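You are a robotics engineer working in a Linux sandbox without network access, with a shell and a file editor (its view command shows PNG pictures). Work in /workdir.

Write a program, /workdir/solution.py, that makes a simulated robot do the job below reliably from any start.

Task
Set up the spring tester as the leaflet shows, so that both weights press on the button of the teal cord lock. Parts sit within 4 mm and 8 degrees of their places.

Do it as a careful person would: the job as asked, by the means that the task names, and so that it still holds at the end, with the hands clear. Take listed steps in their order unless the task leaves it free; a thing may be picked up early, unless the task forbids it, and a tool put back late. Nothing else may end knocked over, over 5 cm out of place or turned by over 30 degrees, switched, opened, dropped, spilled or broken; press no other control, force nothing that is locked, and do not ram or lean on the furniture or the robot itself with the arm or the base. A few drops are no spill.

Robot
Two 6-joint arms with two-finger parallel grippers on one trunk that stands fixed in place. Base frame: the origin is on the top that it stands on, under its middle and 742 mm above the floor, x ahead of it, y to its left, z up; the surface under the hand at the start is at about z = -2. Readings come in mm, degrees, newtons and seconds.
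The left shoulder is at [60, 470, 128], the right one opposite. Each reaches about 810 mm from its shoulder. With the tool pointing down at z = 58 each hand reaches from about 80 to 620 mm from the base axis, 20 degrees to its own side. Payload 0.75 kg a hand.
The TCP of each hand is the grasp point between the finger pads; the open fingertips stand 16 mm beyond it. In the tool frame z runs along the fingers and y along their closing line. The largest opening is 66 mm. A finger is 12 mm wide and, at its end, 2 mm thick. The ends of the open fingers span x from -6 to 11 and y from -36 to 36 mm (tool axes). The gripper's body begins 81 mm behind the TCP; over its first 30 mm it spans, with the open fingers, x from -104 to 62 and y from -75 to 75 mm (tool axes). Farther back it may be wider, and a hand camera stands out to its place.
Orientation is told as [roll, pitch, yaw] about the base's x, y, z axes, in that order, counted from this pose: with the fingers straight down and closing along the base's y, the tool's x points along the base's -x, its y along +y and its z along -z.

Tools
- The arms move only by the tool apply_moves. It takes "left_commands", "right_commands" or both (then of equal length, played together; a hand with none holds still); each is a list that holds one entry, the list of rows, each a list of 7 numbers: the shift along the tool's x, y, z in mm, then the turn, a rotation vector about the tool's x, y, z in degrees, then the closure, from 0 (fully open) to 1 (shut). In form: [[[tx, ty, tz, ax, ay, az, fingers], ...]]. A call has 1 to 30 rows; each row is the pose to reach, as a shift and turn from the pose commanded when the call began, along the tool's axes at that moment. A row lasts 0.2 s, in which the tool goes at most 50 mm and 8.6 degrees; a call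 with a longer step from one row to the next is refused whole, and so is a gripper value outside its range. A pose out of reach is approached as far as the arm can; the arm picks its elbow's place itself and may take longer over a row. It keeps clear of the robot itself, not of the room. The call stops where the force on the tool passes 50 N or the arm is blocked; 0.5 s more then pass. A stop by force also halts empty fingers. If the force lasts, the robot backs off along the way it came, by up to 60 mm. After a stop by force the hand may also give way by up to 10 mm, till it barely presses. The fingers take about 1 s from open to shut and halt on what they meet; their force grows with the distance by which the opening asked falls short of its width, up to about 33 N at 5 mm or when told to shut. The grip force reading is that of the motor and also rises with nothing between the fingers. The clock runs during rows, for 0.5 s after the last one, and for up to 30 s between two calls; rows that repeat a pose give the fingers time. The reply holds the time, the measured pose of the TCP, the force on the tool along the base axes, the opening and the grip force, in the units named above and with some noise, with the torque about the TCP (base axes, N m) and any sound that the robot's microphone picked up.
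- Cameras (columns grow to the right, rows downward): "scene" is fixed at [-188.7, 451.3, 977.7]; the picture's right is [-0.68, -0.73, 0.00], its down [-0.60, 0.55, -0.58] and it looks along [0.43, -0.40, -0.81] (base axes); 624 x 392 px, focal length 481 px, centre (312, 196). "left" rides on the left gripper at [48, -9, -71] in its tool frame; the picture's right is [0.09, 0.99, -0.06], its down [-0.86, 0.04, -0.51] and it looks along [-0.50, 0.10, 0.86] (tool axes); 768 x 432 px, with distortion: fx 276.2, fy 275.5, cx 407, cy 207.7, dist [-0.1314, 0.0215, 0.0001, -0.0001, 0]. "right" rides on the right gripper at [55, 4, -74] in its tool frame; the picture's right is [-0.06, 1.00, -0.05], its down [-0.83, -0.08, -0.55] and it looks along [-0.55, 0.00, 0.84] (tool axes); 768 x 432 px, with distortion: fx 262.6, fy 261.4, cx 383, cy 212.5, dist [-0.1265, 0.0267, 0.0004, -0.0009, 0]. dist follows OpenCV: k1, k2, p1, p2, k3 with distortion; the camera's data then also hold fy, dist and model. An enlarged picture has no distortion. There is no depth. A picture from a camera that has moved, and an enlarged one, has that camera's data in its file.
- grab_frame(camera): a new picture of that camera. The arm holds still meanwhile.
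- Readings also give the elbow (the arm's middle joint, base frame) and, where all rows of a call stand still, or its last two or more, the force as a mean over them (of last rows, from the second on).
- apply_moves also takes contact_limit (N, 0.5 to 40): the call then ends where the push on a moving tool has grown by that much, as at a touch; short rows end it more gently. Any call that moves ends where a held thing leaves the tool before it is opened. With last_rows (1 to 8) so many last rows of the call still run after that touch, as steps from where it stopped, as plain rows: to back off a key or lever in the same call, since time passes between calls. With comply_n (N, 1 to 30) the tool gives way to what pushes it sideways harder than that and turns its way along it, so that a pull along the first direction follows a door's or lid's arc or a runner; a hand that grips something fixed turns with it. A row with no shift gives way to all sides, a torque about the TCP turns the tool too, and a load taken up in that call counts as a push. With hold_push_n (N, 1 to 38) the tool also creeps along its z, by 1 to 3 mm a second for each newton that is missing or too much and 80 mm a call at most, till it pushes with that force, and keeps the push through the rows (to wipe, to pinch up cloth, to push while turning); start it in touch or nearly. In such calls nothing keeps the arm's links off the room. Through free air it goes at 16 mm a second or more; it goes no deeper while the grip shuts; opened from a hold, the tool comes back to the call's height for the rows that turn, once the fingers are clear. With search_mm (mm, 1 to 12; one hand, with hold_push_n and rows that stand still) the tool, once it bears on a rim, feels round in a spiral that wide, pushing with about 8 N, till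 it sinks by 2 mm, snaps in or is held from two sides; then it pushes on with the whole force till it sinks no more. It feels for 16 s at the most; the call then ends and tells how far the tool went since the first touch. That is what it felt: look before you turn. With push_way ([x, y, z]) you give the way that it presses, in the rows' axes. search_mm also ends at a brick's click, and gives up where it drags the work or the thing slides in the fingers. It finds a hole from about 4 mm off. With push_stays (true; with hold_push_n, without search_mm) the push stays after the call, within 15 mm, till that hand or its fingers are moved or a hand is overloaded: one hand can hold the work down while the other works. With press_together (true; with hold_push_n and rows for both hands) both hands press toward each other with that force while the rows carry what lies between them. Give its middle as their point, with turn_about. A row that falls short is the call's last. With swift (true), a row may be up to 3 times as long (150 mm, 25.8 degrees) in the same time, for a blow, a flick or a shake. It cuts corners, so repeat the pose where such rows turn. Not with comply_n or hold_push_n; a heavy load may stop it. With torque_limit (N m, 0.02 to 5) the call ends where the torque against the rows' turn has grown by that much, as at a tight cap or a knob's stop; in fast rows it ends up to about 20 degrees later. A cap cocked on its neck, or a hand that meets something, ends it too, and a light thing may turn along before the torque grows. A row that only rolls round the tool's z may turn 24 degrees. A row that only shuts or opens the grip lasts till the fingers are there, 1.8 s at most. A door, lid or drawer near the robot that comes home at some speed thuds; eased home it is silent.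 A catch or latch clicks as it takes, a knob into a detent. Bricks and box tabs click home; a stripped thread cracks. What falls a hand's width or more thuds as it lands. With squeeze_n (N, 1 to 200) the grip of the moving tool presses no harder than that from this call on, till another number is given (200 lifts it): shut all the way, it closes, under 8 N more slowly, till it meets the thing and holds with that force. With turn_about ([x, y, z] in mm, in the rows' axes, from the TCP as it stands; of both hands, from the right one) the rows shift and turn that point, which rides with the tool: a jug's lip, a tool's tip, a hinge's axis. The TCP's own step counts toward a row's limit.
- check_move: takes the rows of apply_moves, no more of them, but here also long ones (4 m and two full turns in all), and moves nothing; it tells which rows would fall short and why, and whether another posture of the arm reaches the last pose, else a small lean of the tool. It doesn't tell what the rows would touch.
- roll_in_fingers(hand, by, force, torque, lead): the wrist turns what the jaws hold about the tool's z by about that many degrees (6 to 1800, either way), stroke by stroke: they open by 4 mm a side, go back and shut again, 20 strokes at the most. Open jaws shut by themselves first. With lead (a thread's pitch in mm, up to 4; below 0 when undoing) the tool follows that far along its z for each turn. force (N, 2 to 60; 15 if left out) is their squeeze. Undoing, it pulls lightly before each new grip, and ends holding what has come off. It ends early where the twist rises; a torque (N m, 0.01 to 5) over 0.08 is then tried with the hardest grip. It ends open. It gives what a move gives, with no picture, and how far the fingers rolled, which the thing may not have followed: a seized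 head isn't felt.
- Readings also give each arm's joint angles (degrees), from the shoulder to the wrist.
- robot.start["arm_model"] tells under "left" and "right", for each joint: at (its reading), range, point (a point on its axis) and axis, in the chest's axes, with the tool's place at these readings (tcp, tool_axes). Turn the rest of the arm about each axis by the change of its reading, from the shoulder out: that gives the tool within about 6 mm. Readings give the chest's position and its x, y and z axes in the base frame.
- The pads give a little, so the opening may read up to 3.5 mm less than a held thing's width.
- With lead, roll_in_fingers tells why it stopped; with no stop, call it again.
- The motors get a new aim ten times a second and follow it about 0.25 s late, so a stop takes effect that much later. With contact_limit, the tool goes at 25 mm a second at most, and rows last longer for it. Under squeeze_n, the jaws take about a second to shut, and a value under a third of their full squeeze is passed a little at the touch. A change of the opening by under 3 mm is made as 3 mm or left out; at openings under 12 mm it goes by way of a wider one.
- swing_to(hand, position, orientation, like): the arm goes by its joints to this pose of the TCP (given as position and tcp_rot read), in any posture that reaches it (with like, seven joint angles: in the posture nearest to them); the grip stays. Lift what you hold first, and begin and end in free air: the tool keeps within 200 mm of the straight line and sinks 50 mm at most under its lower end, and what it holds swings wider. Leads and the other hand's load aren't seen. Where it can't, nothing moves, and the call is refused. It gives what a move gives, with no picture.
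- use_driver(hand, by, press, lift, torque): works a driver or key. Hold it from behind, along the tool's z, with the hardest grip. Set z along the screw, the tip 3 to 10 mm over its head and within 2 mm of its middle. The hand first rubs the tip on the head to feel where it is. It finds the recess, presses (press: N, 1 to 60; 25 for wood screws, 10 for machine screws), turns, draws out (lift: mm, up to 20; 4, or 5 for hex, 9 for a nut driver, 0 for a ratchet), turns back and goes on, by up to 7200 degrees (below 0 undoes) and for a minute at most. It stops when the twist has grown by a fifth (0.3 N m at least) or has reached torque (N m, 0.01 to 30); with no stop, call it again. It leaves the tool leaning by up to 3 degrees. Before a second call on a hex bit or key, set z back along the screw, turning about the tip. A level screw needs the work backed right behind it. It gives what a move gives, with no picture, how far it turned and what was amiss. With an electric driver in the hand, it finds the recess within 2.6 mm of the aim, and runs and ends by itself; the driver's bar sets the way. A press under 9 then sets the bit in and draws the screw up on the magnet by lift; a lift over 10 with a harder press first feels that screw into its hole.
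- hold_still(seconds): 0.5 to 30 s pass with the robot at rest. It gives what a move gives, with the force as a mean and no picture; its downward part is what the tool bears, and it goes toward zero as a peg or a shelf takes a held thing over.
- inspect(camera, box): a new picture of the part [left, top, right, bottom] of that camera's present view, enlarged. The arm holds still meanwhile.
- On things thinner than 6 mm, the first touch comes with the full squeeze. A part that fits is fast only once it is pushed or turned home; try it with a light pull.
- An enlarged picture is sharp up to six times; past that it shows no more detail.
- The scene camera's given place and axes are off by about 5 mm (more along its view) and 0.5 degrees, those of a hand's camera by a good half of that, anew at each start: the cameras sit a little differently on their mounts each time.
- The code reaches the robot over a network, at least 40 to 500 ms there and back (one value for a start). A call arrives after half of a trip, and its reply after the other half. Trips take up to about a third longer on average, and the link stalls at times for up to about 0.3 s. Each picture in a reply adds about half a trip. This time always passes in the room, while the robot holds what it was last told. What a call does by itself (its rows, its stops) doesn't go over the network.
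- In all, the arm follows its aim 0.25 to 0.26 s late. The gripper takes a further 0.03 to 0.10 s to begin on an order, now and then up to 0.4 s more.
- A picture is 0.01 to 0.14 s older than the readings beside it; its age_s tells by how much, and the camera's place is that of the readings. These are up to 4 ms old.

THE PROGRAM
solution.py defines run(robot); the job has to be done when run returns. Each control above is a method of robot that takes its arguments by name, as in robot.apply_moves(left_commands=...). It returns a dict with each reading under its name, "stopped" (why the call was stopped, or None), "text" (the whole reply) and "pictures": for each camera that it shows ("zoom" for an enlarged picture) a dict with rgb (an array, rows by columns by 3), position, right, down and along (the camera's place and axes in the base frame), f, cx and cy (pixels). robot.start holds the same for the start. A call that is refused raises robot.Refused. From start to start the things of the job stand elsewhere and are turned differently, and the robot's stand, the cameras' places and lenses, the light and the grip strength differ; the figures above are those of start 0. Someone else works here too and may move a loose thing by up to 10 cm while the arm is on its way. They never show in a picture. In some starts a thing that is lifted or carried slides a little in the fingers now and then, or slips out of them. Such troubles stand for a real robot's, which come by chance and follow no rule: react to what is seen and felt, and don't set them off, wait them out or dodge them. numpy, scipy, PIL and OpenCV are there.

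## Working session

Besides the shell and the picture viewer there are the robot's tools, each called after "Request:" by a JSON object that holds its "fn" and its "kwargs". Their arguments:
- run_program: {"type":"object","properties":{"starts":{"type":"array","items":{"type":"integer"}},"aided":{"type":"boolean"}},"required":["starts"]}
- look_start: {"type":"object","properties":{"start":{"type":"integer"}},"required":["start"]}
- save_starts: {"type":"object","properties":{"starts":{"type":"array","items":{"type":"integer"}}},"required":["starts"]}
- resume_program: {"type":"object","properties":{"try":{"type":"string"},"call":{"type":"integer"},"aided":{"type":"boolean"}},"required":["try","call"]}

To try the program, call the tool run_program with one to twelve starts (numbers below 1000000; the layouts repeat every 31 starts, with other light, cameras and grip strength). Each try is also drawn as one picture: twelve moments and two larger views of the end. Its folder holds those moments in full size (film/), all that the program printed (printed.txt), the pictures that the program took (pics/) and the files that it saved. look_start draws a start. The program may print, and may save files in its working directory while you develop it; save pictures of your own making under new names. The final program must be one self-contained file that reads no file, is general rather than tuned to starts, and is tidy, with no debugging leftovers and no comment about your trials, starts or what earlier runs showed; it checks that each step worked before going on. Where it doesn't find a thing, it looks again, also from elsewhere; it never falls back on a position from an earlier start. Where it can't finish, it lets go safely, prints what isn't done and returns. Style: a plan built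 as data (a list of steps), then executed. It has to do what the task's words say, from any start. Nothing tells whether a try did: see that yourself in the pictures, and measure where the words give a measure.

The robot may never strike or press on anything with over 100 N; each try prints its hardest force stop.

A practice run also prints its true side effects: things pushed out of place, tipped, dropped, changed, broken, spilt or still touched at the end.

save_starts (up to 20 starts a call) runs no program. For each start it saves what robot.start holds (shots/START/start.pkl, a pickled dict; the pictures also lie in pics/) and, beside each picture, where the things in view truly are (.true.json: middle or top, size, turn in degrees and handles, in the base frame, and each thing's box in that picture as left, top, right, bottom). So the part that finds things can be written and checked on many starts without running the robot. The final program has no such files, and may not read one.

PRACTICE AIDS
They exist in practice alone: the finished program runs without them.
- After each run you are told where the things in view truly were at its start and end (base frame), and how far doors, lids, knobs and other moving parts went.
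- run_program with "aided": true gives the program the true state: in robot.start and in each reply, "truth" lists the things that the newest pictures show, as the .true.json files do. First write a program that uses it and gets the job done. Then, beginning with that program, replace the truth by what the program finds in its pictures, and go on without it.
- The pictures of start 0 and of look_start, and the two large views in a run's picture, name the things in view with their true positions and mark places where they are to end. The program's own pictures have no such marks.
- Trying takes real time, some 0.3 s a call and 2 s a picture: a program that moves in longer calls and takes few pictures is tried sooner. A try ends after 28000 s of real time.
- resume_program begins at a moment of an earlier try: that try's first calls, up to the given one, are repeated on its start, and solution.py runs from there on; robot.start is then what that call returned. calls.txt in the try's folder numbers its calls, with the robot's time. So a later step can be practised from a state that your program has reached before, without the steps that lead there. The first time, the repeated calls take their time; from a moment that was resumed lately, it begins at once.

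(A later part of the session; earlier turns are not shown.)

Request:
{"fn": "run_program", "kwargs": {"starts": [40024,40025,40026,40027,40028,40029,40030,40031,40032,40033,40034,40035]}}

```text
start 40024: the program ran to its end; ended at 1161 s after 550 calls; force stops 0; side effects: none; picture: runs/067_start40024/film.png
truly, at the start (base frame, mm): tester base middle [162.0, 150.0, 1.0], turned 31.0 degrees; brass nest middle [187.0, -9.0, 0.0], turned 154.0 degrees; cord lock middle [408.0, 285.0, -2.0], turned -40.0 degrees; tester post middle [284.0, 374.0, 34.0], turned -172.0 degrees; tester post middle [316.0, 335.0, 34.0], turned -42.0 degrees; guide bridge middle [281.0, 9.0, -1.0], turned -120.0 degrees; push rod middle [361.0, -50.0, 38.0], turned 13.0 degrees; ring weight middle [363.0, 140.0, 1.0], turned 1.0 degrees; ring weight middle [240.0, -159.0, 1.0], turned 88.0 degrees; leaflet middle [547.0, 4.0, 125.0], turned -102.0 degrees; tester rack middle [268.0, 328.0, 3.0], turned -141.0 degrees; large lock barrel middle [244.0, -307.0, 18.0], turned -121.0 degrees; teal lock button middle [399.0, 292.0, -2.0], slid to -0.0 (shut 0.0, open 4.0); large lock barrel middle [212.0, -328.0, 18.0], turned 179.0 degrees; barrel rack middle [212.0, -328.0, 1.0], turned -146.0 degrees; large lock barrel middle [180.0, -349.0, 18.0], turned -136.0 degrees
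truly, at the end (base frame, mm): tester base middle [162.0, 150.0, 1.0], turned 31.0 degrees; brass nest middle [162.0, 150.0, 12.0], turned 121.0 degrees; cord lock middle [162.0, 150.0, 20.0], turned 16.0 degrees; tester post middle [197.0, 172.0, 30.0], turned 152.0 degrees; tester post middle [126.0, 128.0, 30.0], turned -95.0 degrees; guide bridge middle [161.0, 150.0, 57.0], turned -148.0 degrees; push rod middle [161.0, 150.0, 79.0], turned -12.0 degrees; ring weight middle [160.0, 150.0, 83.0], turned -27.0 degrees; ring weight middle [161.0, 150.0, 101.0], turned -45.0 degrees; leaflet middle [408.0, -554.0, 125.0], turned -118.0 degrees; large lock barrel middle [244.0, -307.0, 18.0], turned -121.0 degrees; large lock barrel middle [212.0, -328.0, 18.0], turned 179.0 degrees; tester rack middle [267.0, 329.0, 3.0], turned -140.0 degrees; large lock barrel middle [180.0, -349.0, 18.0], turned -136.0 degrees; barrel rack middle [212.0, -328.0, 1.0], turned -146.0 degrees; teal lock button middle [162.0, 150.0, 30.0], slid to 1.2 (shut 0.0, open 4.0)
truly, parts that move: teal lock button slides from 0 (shut) to 4 (open) mm: -0 at the start, -0 to 1.2 on the way, 1.2 at the end
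The spring tester is set up.

start 40025: the program ran to its end; ended at 1109 s after 517 calls; force stops 0; side effects: none; picture: runs/067_start40025/film.png
truly, at the start (base frame, mm): tester base middle [157.0, -58.0, 0.0], turned -82.0 degrees; brass nest middle [171.0, -275.0, -1.0], turned 152.0 degrees; cord lock middle [251.0, 223.0, -3.0], turned -136.0 degrees; tester post middle [314.0, 191.0, 33.0], turned -18.0 degrees; tester post middle [360.0, 171.0, 33.0], turned 91.0 degrees; guide bridge middle [357.0, -231.0, -2.0], turned -113.0 degrees; push rod middle [394.0, 78.0, 37.0], turned -98.0 degrees; ring weight middle [289.0, -99.0, 0.0], turned -150.0 degrees; ring weight middle [363.0, -111.0, 0.0], turned 168.0 degrees; tester rack middle [320.0, 143.0, 2.0], turned -114.0 degrees; teal lock button middle [260.0, 231.0, -3.0], slid to -0.0 (shut 0.0, open 4.0); leaflet middle [587.0, -131.0, 124.0], turned -90.0 degrees
truly, at the end (base frame, mm): tester base middle [157.0, -57.0, 0.0], turned -82.0 degrees; brass nest middle [157.0, -57.0, 11.0], turned 178.0 degrees; cord lock middle [157.0, -57.0, 19.0], turned -158.0 degrees; tester post middle [163.0, -99.0, 29.0], turned -47.0 degrees; tester post middle [151.0, -16.0, 29.0], turned 44.0 degrees; guide bridge middle [156.0, -57.0, 56.0], turned -82.0 degrees; push rod middle [156.0, -57.0, 78.0], turned -127.0 degrees; ring weight middle [156.0, -57.0, 100.0], turned -126.0 degrees; ring weight middle [155.0, -58.0, 82.0], turned -161.0 degrees; large lock barrel middle [249.0, -498.0, 17.0], turned -71.0 degrees; large lock barrel middle [246.0, -536.0, 17.0], turned -131.0 degrees; barrel rack middle [246.0, -536.0, 0.0], turned -96.0 degrees; large lock barrel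 middle [242.0, -574.0, 17.0], turned -86.0 degrees; leaflet middle [522.0, -634.0, 124.0], turned -70.0 degrees; tester rack middle [320.0, 143.0, 2.0], turned -114.0 degrees
truly, parts that move: teal lock button slides from 0 (shut) to 4 (open) mm: -0 at the start, -0 to 1.3 on the way, 1.3 at the end
The spring tester is set up.

start 40026: the program ran to its end; ended at 1126 s after 570 calls; force stops 0; side effects: none; picture: runs/067_start40026/film.png
truly, at the start (base frame, mm): tester base middle [284.0, 76.0, 1.0], turned 11.0 degrees; brass nest middle [92.0, -2.0, 0.0], turned 48.0 degrees; cord lock middle [278.0, -55.0, -3.0], turned 134.0 degrees; tester post middle [253.0, 249.0, 34.0], turned -20.0 degrees; tester post middle [302.0, 259.0, 34.0], turned -114.0 degrees; guide bridge middle [85.0, -158.0, -1.0], turned 54.0 degrees; push rod middle [158.0, 259.0, 38.0], turned -163.0 degrees; ring weight middle [167.0, 49.0, 1.0], turned -160.0 degrees; ring weight middle [376.0, -97.0, 1.0], turned -128.0 degrees; teal lock button middle [286.0, -64.0, -3.0], slid to -0.0 (shut 0.0, open 4.0); leaflet middle [509.0, 201.0, 125.0], turned -78.0 degrees; tester rack middle [286.0, 213.0, 3.0], turned -79.0 degrees; large lock barrel middle [230.0, -355.0, 18.0], turned -22.0 degrees; large lock barrel middle [256.0, -383.0, 18.0], turned -82.0 degrees; barrel rack middle [256.0, -383.0, 1.0], turned -47.0 degrees; large lock barrel middle [282.0, -411.0, 18.0], turned -37.0 degrees
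truly, at the end (base frame, mm): tester base middle [284.0, 76.0, 1.0], turned 11.0 degrees; brass nest middle [284.0, 76.0, 12.0], turned 53.0 degrees; cord lock middle [284.0, 76.0, 20.0], turned 12.0 degrees; tester post middle [325.0, 84.0, 30.0], turned -22.0 degrees; tester post middle [243.0, 68.0, 30.0], turned -133.0 degrees; guide bridge middle [283.0, 77.0, 57.0], turned 11.0 degrees; push rod middle [283.0, 77.0, 78.0], turned -163.0 degrees; ring weight middle [283.0, 77.0, 83.0], turned -179.0 degrees; ring weight middle [282.0, 77.0, 101.0], turned 56.0 degrees; large lock barrel middle [282.0, -411.0, 18.0], turned -37.0 degrees; large lock barrel middle [256.0, -383.0, 18.0], turned -82.0 degrees; large lock barrel middle [230.0, -355.0, 18.0], turned -22.0 degrees; barrel rack middle [256.0, -383.0, 1.0], turned -47.0 degrees; leaflet middle [509.0, 201.0, 125.0], turned -78.0 degrees; tester rack middle [284.0, 215.0, 3.0], turned -78.0 degrees; leaflet middle [615.0, -529.0, 125.0], turned -86.0 degrees
truly, parts that move: teal lock button slides from 0 (shut) to 4 (open) mm: -0 at the start, -0 to 1.2 on the way, 1.2 at the end
first post into the base: the left arm stopped: stopped in row 11 (left hand): the held thing left the tool; the commanded pose is now the measured one
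The spring tester is set up.

start 40027: the program ran to its end; ended at 1045 s after 499 calls; force stops 0; side effects: none; picture: runs/067_start40027/film.png
truly, at the start (base frame, mm): tester base middle [138.0, -10.0, 6.0], turned -155.0 degrees; brass nest middle [279.0, -241.0, 5.0], turned -163.0 degrees; cord lock middle [284.0, -55.0, 17.0], turned -26.0 degrees; tester post middle [276.0, 226.0, 39.0], turned -20.0 degrees; tester post middle [323.0, 244.0, 39.0], turned -53.0 degrees; guide bridge middle [282.0, 1.0, 4.0], turned 102.0 degrees; push rod middle [70.0, 116.0, 43.0], turned 176.0 degrees; ring weight middle [405.0, -150.0, 6.0], turned -164.0 degrees; ring weight middle [366.0, 45.0, 6.0], turned 79.0 degrees; teal lock button middle [284.0, -44.0, 17.0], slid to -0.0 (shut 0.0, open 4.0); leaflet middle [555.0, 71.0, 130.0], turned -83.0 degrees; tester rack middle [314.0, 196.0, 8.0], turned -70.0 degrees; large lock barrel middle [252.0, -433.0, 23.0], turned -29.0 degrees
truly, at the end (base frame, mm): tester base middle [138.0, -10.0, 6.0], turned -155.0 degrees; brass nest middle [138.0, -10.0, 17.0], turned -123.0 degrees; cord lock middle [138.0, -10.0, 25.0], turned 10.0 degrees; tester post middle [101.0, -28.0, 35.0], turned -90.0 degrees; tester post middle [177.0, 8.0, 35.0], turned -93.0 degrees; guide bridge middle [139.0, -9.0, 62.0], turned 25.0 degrees; push rod middle [139.0, -9.0, 84.0], turned -133.0 degrees; ring weight middle [139.0, -8.0, 107.0], turned -124.0 degrees; ring weight middle [139.0, -9.0, 88.0], turned 58.0 degrees; large lock barrel middle [274.0, -464.0, 23.0], turned -89.0 degrees; large lock barrel middle [252.0, -433.0, 23.0], turned -29.0 degrees; large lock barrel middle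 [297.0, -494.0, 23.0], turned -44.0 degrees; barrel rack middle [274.0, -464.0, 6.0], turned -54.0 degrees; leaflet middle [533.0, -575.0, 130.0], turned -86.0 degrees; tester rack middle [314.0, 196.0, 8.0], turned -70.0 degrees
truly, parts that move: teal lock button slides from 0 (shut) to 4 (open) mm: -0 at the start, -0 to 1.2 on the way, 1.2 at the end
The spring tester is set up.

start 40028: the program ran to its end; ended at 949 s after 485 calls; force stops 0; side effects: none; picture: runs/067_start40028/film.png
truly, at the start (base frame, mm): tester base middle [204.0, -109.0, 5.0], turned 78.0 degrees; brass nest middle [69.0, -153.0, 4.0], turned -78.0 degrees; cord lock middle [254.0, -177.0, 2.0], turned 149.0 degrees; tester post middle [155.0, 224.0, 38.0], turned 45.0 degrees; tester post middle [201.0, 243.0, 38.0], turned 177.0 degrees; guide bridge middle [231.0, 72.0, 3.0], turned 176.0 degrees; push rod middle [321.0, -71.0, 42.0], turned -3.0 degrees; ring weight middle [342.0, -177.0, 5.0], turned -23.0 degrees; ring weight middle [245.0, -274.0, 5.0], turned -108.0 degrees; leaflet middle [497.0, 111.0, 129.0], turned -98.0 degrees; teal lock button middle [263.0, -183.0, 2.0], slid to -0.0 (shut 0.0, open 4.0); large lock barrel middle [200.0, -389.0, 22.0], turned -63.0 degrees; tester rack middle [194.0, 194.0, 7.0], turned -68.0 degrees; large lock barrel middle [201.0, -426.0, 22.0], turned -123.0 degrees; barrel rack middle [201.0, -426.0, 5.0], turned -88.0 degrees; large lock barrel middle [203.0, -464.0, 22.0], turned -78.0 degrees
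truly, at the end (base frame, mm): tester base middle [204.0, -109.0, 5.0], turned 78.0 degrees; brass nest middle [204.0, -110.0, 16.0], turned -106.0 degrees; cord lock middle [204.0, -110.0, 24.0], turned -29.0 degrees; tester post middle [213.0, -68.0, 34.0], turned 86.0 degrees; tester post middle [195.0, -151.0, 34.0], turned -158.0 degrees; guide bridge middle [204.0, -110.0, 61.0], turned -102.0 degrees; push rod middle [203.0, -110.0, 83.0], turned 3.0 degrees; ring weight middle [202.0, -110.0, 105.0], turned -9.0 degrees; ring weight middle [203.0, -110.0, 87.0], turned -88.0 degrees; large lock barrel middle [201.0, -426.0, 22.0], turned -123.0 degrees; large lock barrel middle [200.0, -389.0, 22.0], turned -63.0 degrees; large lock barrel middle [203.0, -464.0, 22.0], turned -78.0 degrees; barrel rack middle [201.0, -426.0, 5.0], turned -88.0 degrees; leaflet middle [494.0, -677.0, 129.0], turned -88.0 degrees; tester rack middle [194.0, 194.0, 7.0], turned -67.0 degrees; leaflet middle [497.0, 111.0, 129.0], turned -98.0 degrees
truly, parts that move: teal lock button slides from 0 (shut) to 4 (open) mm: -0 at the start, -0 to 1.3 on the way, 1.3 at the end
The spring tester is set up.

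start 40029: the program ran to its end; ended at 1214 s after 512 calls; force stops 0; side effects: none; picture: runs/067_start40029/film.png
truly, at the start (base frame, mm): tester base middle [229.0, 55.0, 5.0], turned -141.0 degrees; brass nest middle [330.0, 150.0, 4.0], turned 39.0 degrees; cord lock middle [91.0, 258.0, 1.0], turned -89.0 degrees; tester post middle [153.0, 240.0, 38.0], turned 155.0 degrees; tester post middle [201.0, 254.0, 38.0], turned -140.0 degrees; guide bridge middle [321.0, -65.0, 3.0], turned 29.0 degrees; push rod middle [291.0, 257.0, 41.0], turned -158.0 degrees; ring weight middle [326.0, -165.0, 5.0], turned -127.0 degrees; ring weight middle [206.0, -213.0, 5.0], turned -89.0 degrees; large lock barrel middle [334.0, -328.0, 21.0], turned -18.0 degrees; leaflet middle [614.0, -492.0, 128.0], turned -98.0 degrees; large lock barrel middle [300.0, -310.0, 21.0], turned -63.0 degrees; barrel rack middle [300.0, -310.0, 5.0], turned -28.0 degrees; large lock barrel middle [267.0, -292.0, 21.0], turned -3.0 degrees; leaflet middle [477.0, 259.0, 128.0], turned -71.0 degrees; button rack middle [372.0, -708.0, 5.0], turned -79.0 degrees
truly, at the end (base frame, mm): tester base middle [229.0, 55.0, 5.0], turned -141.0 degrees; brass nest middle [229.0, 55.0, 16.0], turned 22.0 degrees; cord lock middle [229.0, 55.0, 23.0], turned -53.0 degrees; tester post middle [196.0, 29.0, 34.0], turned 147.0 degrees; tester post middle [261.0, 82.0, 34.0], turned -149.0 degrees; guide bridge middle [228.0, 56.0, 61.0], turned 39.0 degrees; push rod middle [228.0, 56.0, 82.0], turned 166.0 degrees; ring weight middle [228.0, 56.0, 87.0], turned -102.0 degrees; ring weight middle [227.0, 56.0, 105.0], turned -79.0 degrees; large lock barrel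 middle [334.0, -328.0, 21.0], turned -18.0 degrees; large lock barrel middle [300.0, -310.0, 21.0], turned -63.0 degrees; leaflet middle [477.0, 259.0, 128.0], turned -71.0 degrees; large lock barrel middle [267.0, -292.0, 21.0], turned -3.0 degrees; barrel rack middle [300.0, -310.0, 5.0], turned -28.0 degrees; leaflet middle [614.0, -492.0, 128.0], turned -98.0 degrees; tester rack middle [190.0, 207.0, 7.0], turned -73.0 degrees
truly, parts that move: teal lock button slides from 0 (shut) to 4 (open) mm: -0 at the start, -0 to 1.2 on the way, 1.2 at the end
The spring tester is set up.

start 40030: the program ran to its end; ended at 1173 s after 527 calls; force stops 0; side effects: none; picture: runs/067_start40030/film.png
truly, at the start (base frame, mm): tester base middle [254.0, -49.0, 6.0], turned -156.0 degrees; brass nest middle [125.0, -118.0, 5.0], turned 117.0 degrees; cord lock middle [375.0, -88.0, 2.0], turned 43.0 degrees; tester post middle [174.0, 247.0, 39.0], turned 41.0 degrees; tester post middle [224.0, 246.0, 39.0], turned 47.0 degrees; guide bridge middle [401.0, -150.0, 4.0], turned -7.0 degrees; push rod middle [412.0, 27.0, 42.0], turned 161.0 degrees; ring weight middle [316.0, -242.0, 6.0], turned 9.0 degrees; ring weight middle [378.0, -322.0, 6.0], turned 82.0 degrees; leaflet middle [568.0, 66.0, 129.0], turned -90.0 degrees; teal lock button middle [367.0, -96.0, 2.0], slid to -0.0 (shut 0.0, open 4.0); tester rack middle [198.0, 205.0, 8.0], turned -92.0 degrees; large lock barrel middle [283.0, -479.0, 22.0], turned -83.0 degrees; large lock barrel middle [272.0, -515.0, 22.0], turned -143.0 degrees; barrel rack middle [272.0, -515.0, 6.0], turned -108.0 degrees
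truly, at the end (base frame, mm): tester base middle [254.0, -49.0, 6.0], turned -156.0 degrees; brass nest middle [254.0, -48.0, 17.0], turned 81.0 degrees; cord lock middle [254.0, -48.0, 24.0], turned -7.0 degrees; tester post middle [216.0, -66.0, 35.0], turned 141.0 degrees; tester post middle [292.0, -31.0, 35.0], turned 42.0 degrees; guide bridge middle [254.0, -49.0, 62.0], turned 24.0 degrees; push rod middle [253.0, -49.0, 83.0], turned 134.0 degrees; ring weight middle [253.0, -50.0, 88.0], turned 25.0 degrees; ring weight middle [252.0, -50.0, 106.0], turned 121.0 degrees; large lock barrel middle [283.0, -479.0, 22.0], turned -83.0 degrees; large lock barrel middle [272.0, -515.0, 22.0], turned -143.0 degrees; large lock barrel middle [260.0, -551.0, 22.0], turned -98.0 degrees; barrel rack middle [272.0, -515.0, 6.0], turned -108.0 degrees; tester rack middle [197.0, 207.0, 8.0], turned -91.0 degrees
truly, parts that move: teal lock button slides from 0 (shut) to 4 (open) mm: -0 at the start, -0 to 1.3 on the way, 1.3 at the end
second post into the base: the left arm stopped: stopped in row 11 (left hand): the held thing left the tool; the commanded pose is now the measured one
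The spring tester is set up.

start 40031: the program ran to its end; ended at 1210 s after 634 calls; force stops 0; side effects: none; picture: runs/067_start40031/film.png
truly, at the start (base frame, mm): tester base middle [310.0, 131.0, 6.0], turned -113.0 degrees; brass nest middle [129.0, 80.0, 5.0], turned -144.0 degrees; cord lock middle [411.0, 33.0, 2.0], turned 45.0 degrees; tester post middle [175.0, 297.0, 39.0], turned 25.0 degrees; tester post middle [210.0, 334.0, 39.0], turned 78.0 degrees; guide bridge middle [309.0, -41.0, 4.0], turned 76.0 degrees; push rod middle [233.0, -72.0, 42.0], turned -47.0 degrees; ring weight middle [403.0, -110.0, 6.0], turned -79.0 degrees; ring weight middle [47.0, -108.0, 6.0], turned 32.0 degrees; teal lock button middle [403.0, 25.0, 2.0], slid to -0.0 (shut 0.0, open 4.0); tester rack middle [223.0, 287.0, 8.0], turned -43.0 degrees; leaflet middle [589.0, 133.0, 129.0], turned -93.0 degrees; large lock barrel middle [206.0, -398.0, 22.0], turned -69.0 degrees
truly, at the end (base frame, mm): tester base middle [309.0, 132.0, 6.0], turned -113.0 degrees; brass nest middle [309.0, 132.0, 17.0], turned -114.0 degrees; cord lock middle [309.0, 132.0, 24.0], turned 21.0 degrees; tester post middle [293.0, 93.0, 35.0], turned 135.0 degrees; tester post middle [325.0, 171.0, 35.0], turned 69.0 degrees; guide bridge middle [309.0, 132.0, 62.0], turned 67.0 degrees; push rod middle [309.0, 133.0, 83.0], turned -28.0 degrees; ring weight middle [309.0, 134.0, 106.0], turned -56.0 degrees; ring weight middle [309.0, 133.0, 88.0], turned 69.0 degrees; large lock barrel middle [238.0, -419.0, 22.0], turned -24.0 degrees; large lock barrel middle [206.0, -398.0, 22.0], turned -69.0 degrees; barrel rack middle [206.0, -398.0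, 6.0], turned -34.0 degrees; leaflet middle [505.0, -569.0, 129.0], turned -45.0 degrees; tester rack middle [223.0, 286.0, 8.0], turned -43.0 degrees; teal lock button middle [309.0, 132.0, 34.0], slid to 1.2 (shut 0.0, open 4.0); button rack middle [249.0, -723.0, 6.0], turned -94.0 degrees
truly, parts that move: teal lock button slides from 0 (shut) to 4 (open) mm: -0 at the start, -0 to 1.2 on the way, 1.2 at the end
The spring tester is set up.

start 40032: the program ran to its end; ended at 1196 s after 514 calls; force stops 0; side effects: none; picture: runs/067_start40032/film.png
truly, at the start (base frame, mm): tester base middle [261.0, -78.0, 7.0], turned 70.0 degrees; brass nest middle [124.0, -80.0, 6.0], turned -99.0 degrees; cord lock middle [319.0, -101.0, 4.0], turned -170.0 degrees; tester post middle [321.0, 200.0, 40.0], turned -147.0 degrees; tester post middle [370.0, 192.0, 40.0], turned 98.0 degrees; guide bridge middle [279.0, -243.0, 5.0], turned -159.0 degrees; push rod middle [212.0, 175.0, 44.0], turned -166.0 degrees; ring weight middle [62.0, -263.0, 8.0], turned -146.0 degrees; ring weight middle [168.0, -219.0, 8.0], turned 101.0 degrees; tester rack middle [338.0, 155.0, 9.0], turned -100.0 degrees; teal lock button middle [330.0, -99.0, 4.0], slid to -0.0 (shut 0.0, open 4.0); leaflet middle [560.0, -102.0, 131.0], turned -98.0 degrees; large lock barrel middle [259.0, -438.0, 24.0], turned -73.0 degrees; large lock barrel middle [254.0, -476.0, 24.0], turned -133.0 degrees; barrel rack middle [254.0, -476.0, 7.0], turned -98.0 degrees; large lock barrel middle [249.0, -513.0, 24.0], turned -88.0 degrees
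truly, at the end (base frame, mm): tester base middle [261.0, -78.0, 7.0], turned 70.0 degrees; brass nest middle [261.0, -78.0, 18.0], turned -121.0 degrees; cord lock middle [261.0, -79.0, 26.0], turned 43.0 degrees; tester post middle [275.0, -39.0, 36.0], turned -170.0 degrees; tester post middle [247.0, -118.0, 36.0], turned 75.0 degrees; guide bridge middle [261.0, -78.0, 63.0], turned -110.0 degrees; push rod middle [260.0, -78.0, 85.0], turned -169.0 degrees; ring weight middle [260.0, -78.0, 108.0], turned -177.0 degrees; ring weight middle [260.0, -78.0, 89.0], turned 98.0 degrees; large lock barrel middle [259.0, -438.0, 24.0], turned -73.0 degrees; large lock barrel middle [254.0, -476.0, 24.0], turned -133.0 degrees; large lock barrel middle [249.0, -513.0, 24.0], turned -88.0 degrees; barrel rack middle [254.0, -476.0, 7.0], turned -98.0 degrees; leaflet middle [473.0, -726.0, 131.0], turned -113.0 degrees; tester rack middle [338.0, 155.0, 9.0], turned -100.0 degrees
truly, parts that move: teal lock button slides from 0 (shut) to 4 (open) mm: -0 at the start, -0 to 1.2 on the way, 1.2 at the end
The spring tester is set up.

start 40033: the program ran to its end; ended at 1159 s after 525 calls; force stops 0; side effects: none; picture: runs/067_start40033/film.png
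truly, at the start (base frame, mm): tester base middle [258.0, 35.0, 1.0], turned 80.0 degrees; brass nest middle [66.0, -221.0, 0.0], turned 26.0 degrees; cord lock middle [262.0, -120.0, -3.0], turned 176.0 degrees; tester post middle [290.0, 274.0, 34.0], turned 64.0 degrees; tester post middle [338.0, 259.0, 34.0], turned 105.0 degrees; guide bridge middle [298.0, -134.0, -1.0], turned 55.0 degrees; push rod middle [61.0, 207.0, 37.0], turned 70.0 degrees; ring weight middle [81.0, 130.0, 1.0], turned -50.0 degrees; ring weight middle [358.0, 34.0, 1.0], turned -14.0 degrees; teal lock button middle [273.0, -121.0, -3.0], slid to -0.0 (shut 0.0, open 4.0); tester rack middle [302.0, 226.0, 3.0], turned -107.0 degrees; leaflet middle [539.0, 18.0, 124.0], turned -83.0 degrees; large lock barrel middle [297.0, -348.0, 17.0], turned -49.0 degrees; large lock barrel middle [307.0, -385.0, 17.0], turned -109.0 degrees; barrel rack middle [307.0, -385.0, 1.0], turned -74.0 degrees; large lock barrel middle [317.0, -421.0, 17.0], turned -64.0 degrees
truly, at the end (base frame, mm): tester base middle [258.0, 35.0, 1.0], turned 80.0 degrees; brass nest middle [258.0, 35.0, 12.0], turned -15.0 degrees; cord lock middle [257.0, 35.0, 19.0], turned 20.0 degrees; tester post middle [265.0, 76.0, 30.0], turned 42.0 degrees; tester post middle [250.0, -6.0, 30.0], turned 67.0 degrees; guide bridge middle [258.0, 35.0, 57.0], turned 80.0 degrees; push rod middle [258.0, 36.0, 78.0], turned 90.0 degrees; ring weight middle [258.0, 36.0, 101.0], turned -31.0 degrees; ring weight middle [259.0, 36.0, 83.0], turned -24.0 degrees; large lock barrel middle [317.0, -421.0, 17.0], turned -64.0 degrees; large lock barrel middle [307.0, -385.0, 17.0], turned -109.0 degrees; large lock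 barrel middle [297.0, -348.0, 17.0], turned -49.0 degrees; barrel rack middle [307.0, -385.0, 1.0], turned -74.0 degrees; leaflet middle [563.0, -546.0, 124.0], turned -122.0 degrees; tester rack middle [301.0, 227.0, 3.0], turned -107.0 degrees
truly, parts that move: teal lock button slides from 0 (shut) to 4 (open) mm: -0 at the start, -0 to 1.2 on the way, 1.2 at the end
The spring tester is set up.

start 40034: the program ran to its end; ended at 1165 s after 542 calls; force stops 0; side effects: none; picture: runs/067_start40034/film.png
truly, at the start (base frame, mm): tester base middle [288.0, 24.0, 5.0], turned -160.0 degrees; brass nest middle [99.0, -74.0, 4.0], turned -86.0 degrees; cord lock middle [114.0, 66.0, 1.0], turned 24.0 degrees; tester post middle [234.0, 191.0, 38.0], turned 89.0 degrees; tester post middle [280.0, 208.0, 38.0], turned 178.0 degrees; guide bridge middle [233.0, -125.0, 3.0], turned -162.0 degrees; push rod middle [221.0, 296.0, 41.0], turned -148.0 degrees; ring weight middle [77.0, -259.0, 5.0], turned 179.0 degrees; ring weight middle [335.0, -215.0, 5.0], turned 92.0 degrees; leaflet middle [502.0, 91.0, 128.0], turned -78.0 degrees; tester rack middle [272.0, 160.0, 7.0], turned -70.0 degrees; teal lock button middle [104.0, 61.0, 1.0], slid to -0.0 (shut 0.0, open 4.0); large lock barrel middle [246.0, -404.0, 21.0], turned -20.0 degrees; large lock barrel middle [272.0, -431.0, 21.0], turned -80.0 degrees
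truly, at the end (base frame, mm): tester base middle [288.0, 24.0, 5.0], turned -160.0 degrees; brass nest middle [287.0, 24.0, 16.0], turned -113.0 degrees; cord lock middle [287.0, 24.0, 23.0], turned -40.0 degrees; tester post middle [327.0, 39.0, 34.0], turned 90.0 degrees; tester post middle [248.0, 10.0, 34.0], turned 161.0 degrees; guide bridge middle [288.0, 24.0, 61.0], turned -160.0 degrees; push rod middle [288.0, 25.0, 82.0], turned -101.0 degrees; ring weight middle [289.0, 24.0, 105.0], turned -93.0 degrees; ring weight middle [289.0, 25.0, 87.0], turned 111.0 degrees; large lock barrel middle [299.0, -457.0, 21.0], turned -35.0 degrees; large lock barrel middle [272.0, -431.0, 21.0], turned -80.0 degrees; large lock barrel middle [246.0, -404.0, 21.0], turned -20.0 degrees; barrel rack middle [272.0, -431.0, 5.0], turned -45.0 degrees; leaflet middle [531.0, -606.0, 128.0], turned -109.0 degrees; tester rack middle [271.0, 160.0, 7.0], turned -69.0 degrees
truly, parts that move: teal lock button slides from 0 (shut) to 4 (open) mm: -0 at the start, -0 to 1.3 on the way, 1.3 at the end
The spring tester is set up.

start 40035: the program ran to its end; ended at 1069 s after 474 calls; force stops 0; side effects: none; picture: runs/067_start40035/film.png
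truly, at the start (base frame, mm): tester base middle [142.0, 212.0, -1.0], turned 163.0 degrees; brass nest middle [58.0, 273.0, -2.0], turned 68.0 degrees; cord lock middle [154.0, 67.0, -5.0], turned 168.0 degrees; tester post middle [288.0, 412.0, 32.0], turned 129.0 degrees; tester post middle [337.0, 408.0, 32.0], turned 7.0 degrees; guide bridge middle [223.0, -118.0, -3.0], turned 154.0 degrees; push rod middle [281.0, 131.0, 36.0], turned 142.0 degrees; ring weight middle [312.0, 258.0, -1.0], turned 161.0 degrees; ring weight middle [281.0, 4.0, -1.0], turned 163.0 degrees; leaflet middle [375.0, -515.0, 123.0], turned -73.0 degrees; tester rack middle [309.0, 368.0, 1.0], turned -94.0 degrees; leaflet middle [538.0, 110.0, 123.0], turned -95.0 degrees; teal lock button middle [165.0, 64.0, -5.0], slid to -0.0 (shut 0.0, open 4.0)
truly, at the end (base frame, mm): tester base middle [142.0, 212.0, -1.0], turned 163.0 degrees; brass nest middle [142.0, 212.0, 10.0], turned 93.0 degrees; cord lock middle [142.0, 212.0, 18.0], turned -1.0 degrees; tester post middle [102.0, 224.0, 28.0], turned 57.0 degrees; tester post middle [183.0, 200.0, 28.0], turned -35.0 degrees; guide bridge middle [143.0, 212.0, 55.0], turned -17.0 degrees; push rod middle [143.0, 211.0, 76.0], turned 52.0 degrees; ring weight middle [143.0, 211.0, 81.0], turned 135.0 degrees; ring weight middle [144.0, 212.0, 99.0], turned 162.0 degrees; leaflet middle [375.0, -515.0, 123.0], turned -73.0 degrees; tester rack middle [309.0, 368.0, 1.0], turned -95.0 degrees; teal lock button middle [142.0, 212.0, 28.0], slid to 1.4 (shut 0.0, open 4.0)
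truly, parts that move: teal lock button slides from 0 (shut) to 4 (open) mm: -0 at the start, -0 to 1.4 on the way, 1.4 at the end
The spring tester is set up.
```

```bash
cd /workdir && cmp solution.py runs/067_start40035/solution.py && cmp solution.py dev/solution_v8.py && echo "final = tested file"; grep -nE "open\(|pickle|truth|dbg|debug|imwrite|np\.save|np\.load" solution.py; wc -l solution.py; awk 'length>120' solution.py | wc -l; grep -n "print(" solution.py; for d in runs/067_*; do echo "$d: $(tr '\n' '|' < $d/printed.txt | cut -c1-70)"; done
```

```text
final = tested file
1512 solution.py
0
1500:            print(f"{step.name}: {trouble}")
1510:            print("Not done: " + "; ".join(step.name for step in PLAN[number:]))
1512:    print("The spring tester is set up.")
runs/067_start40024: The spring tester is set up.|
runs/067_start40025: The spring tester is set up.|
runs/067_start40026: first post into the base: the left arm stopped: stopped in row 11 (lef
runs/067_start40027: The spring tester is set up.|
runs/067_start40028: The spring tester is set up.|
runs/067_start40029: The spring tester is set up.|
runs/067_start40030: second post into the base: the left arm stopped: stopped in row 11 (le
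runs/067_start40031: The spring tester is set up.|
runs/067_start40032: The spring tester is set up.|
runs/067_start40033: The spring tester is set up.|
runs/067_start40034: The spring tester is set up.|
runs/067_start40035: The spring tester is set up.|
```

View /workdir/runs/067_start40030/film.png

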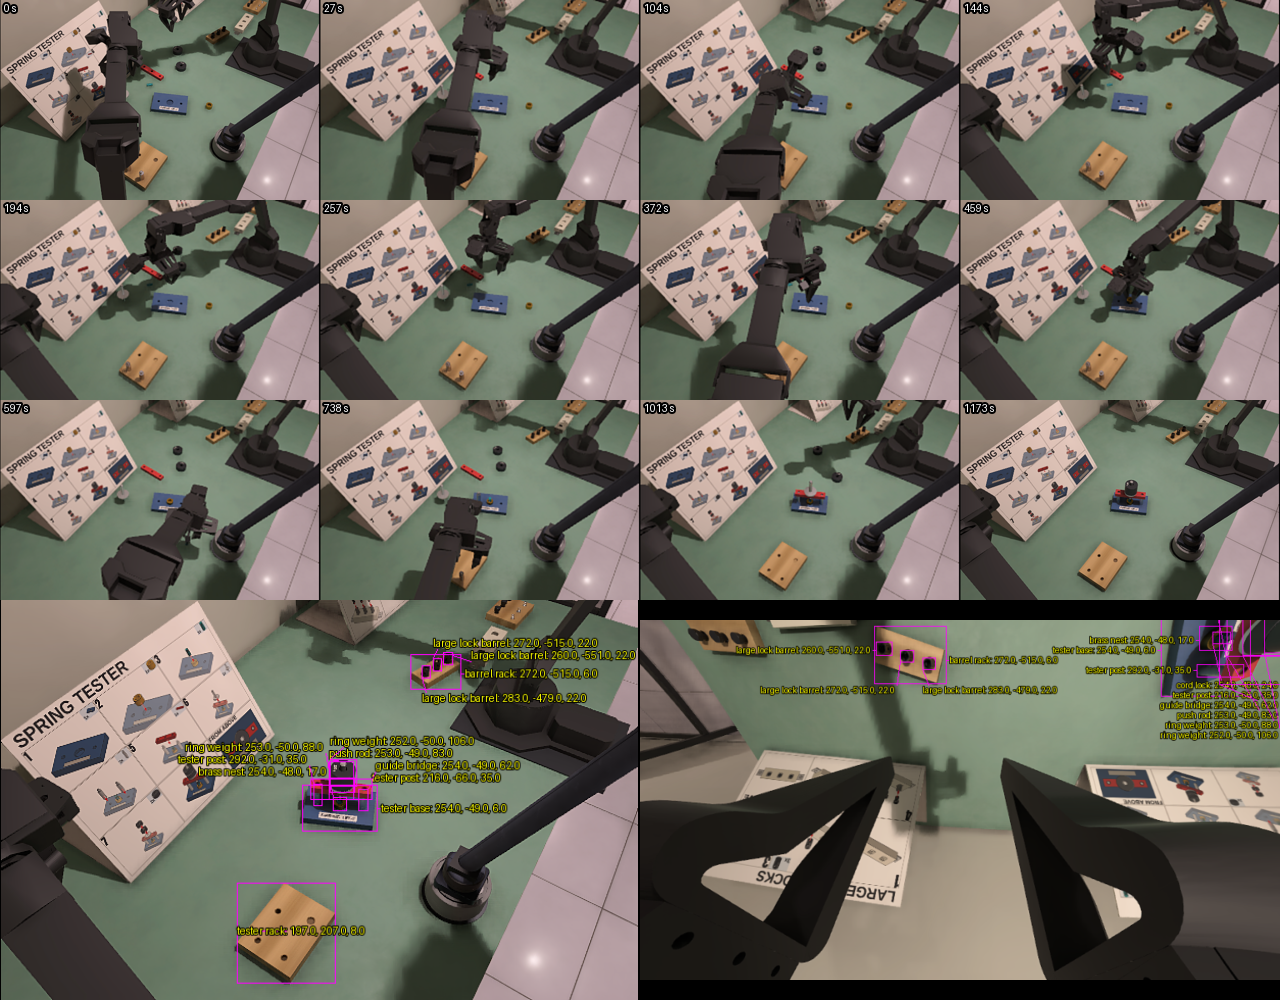

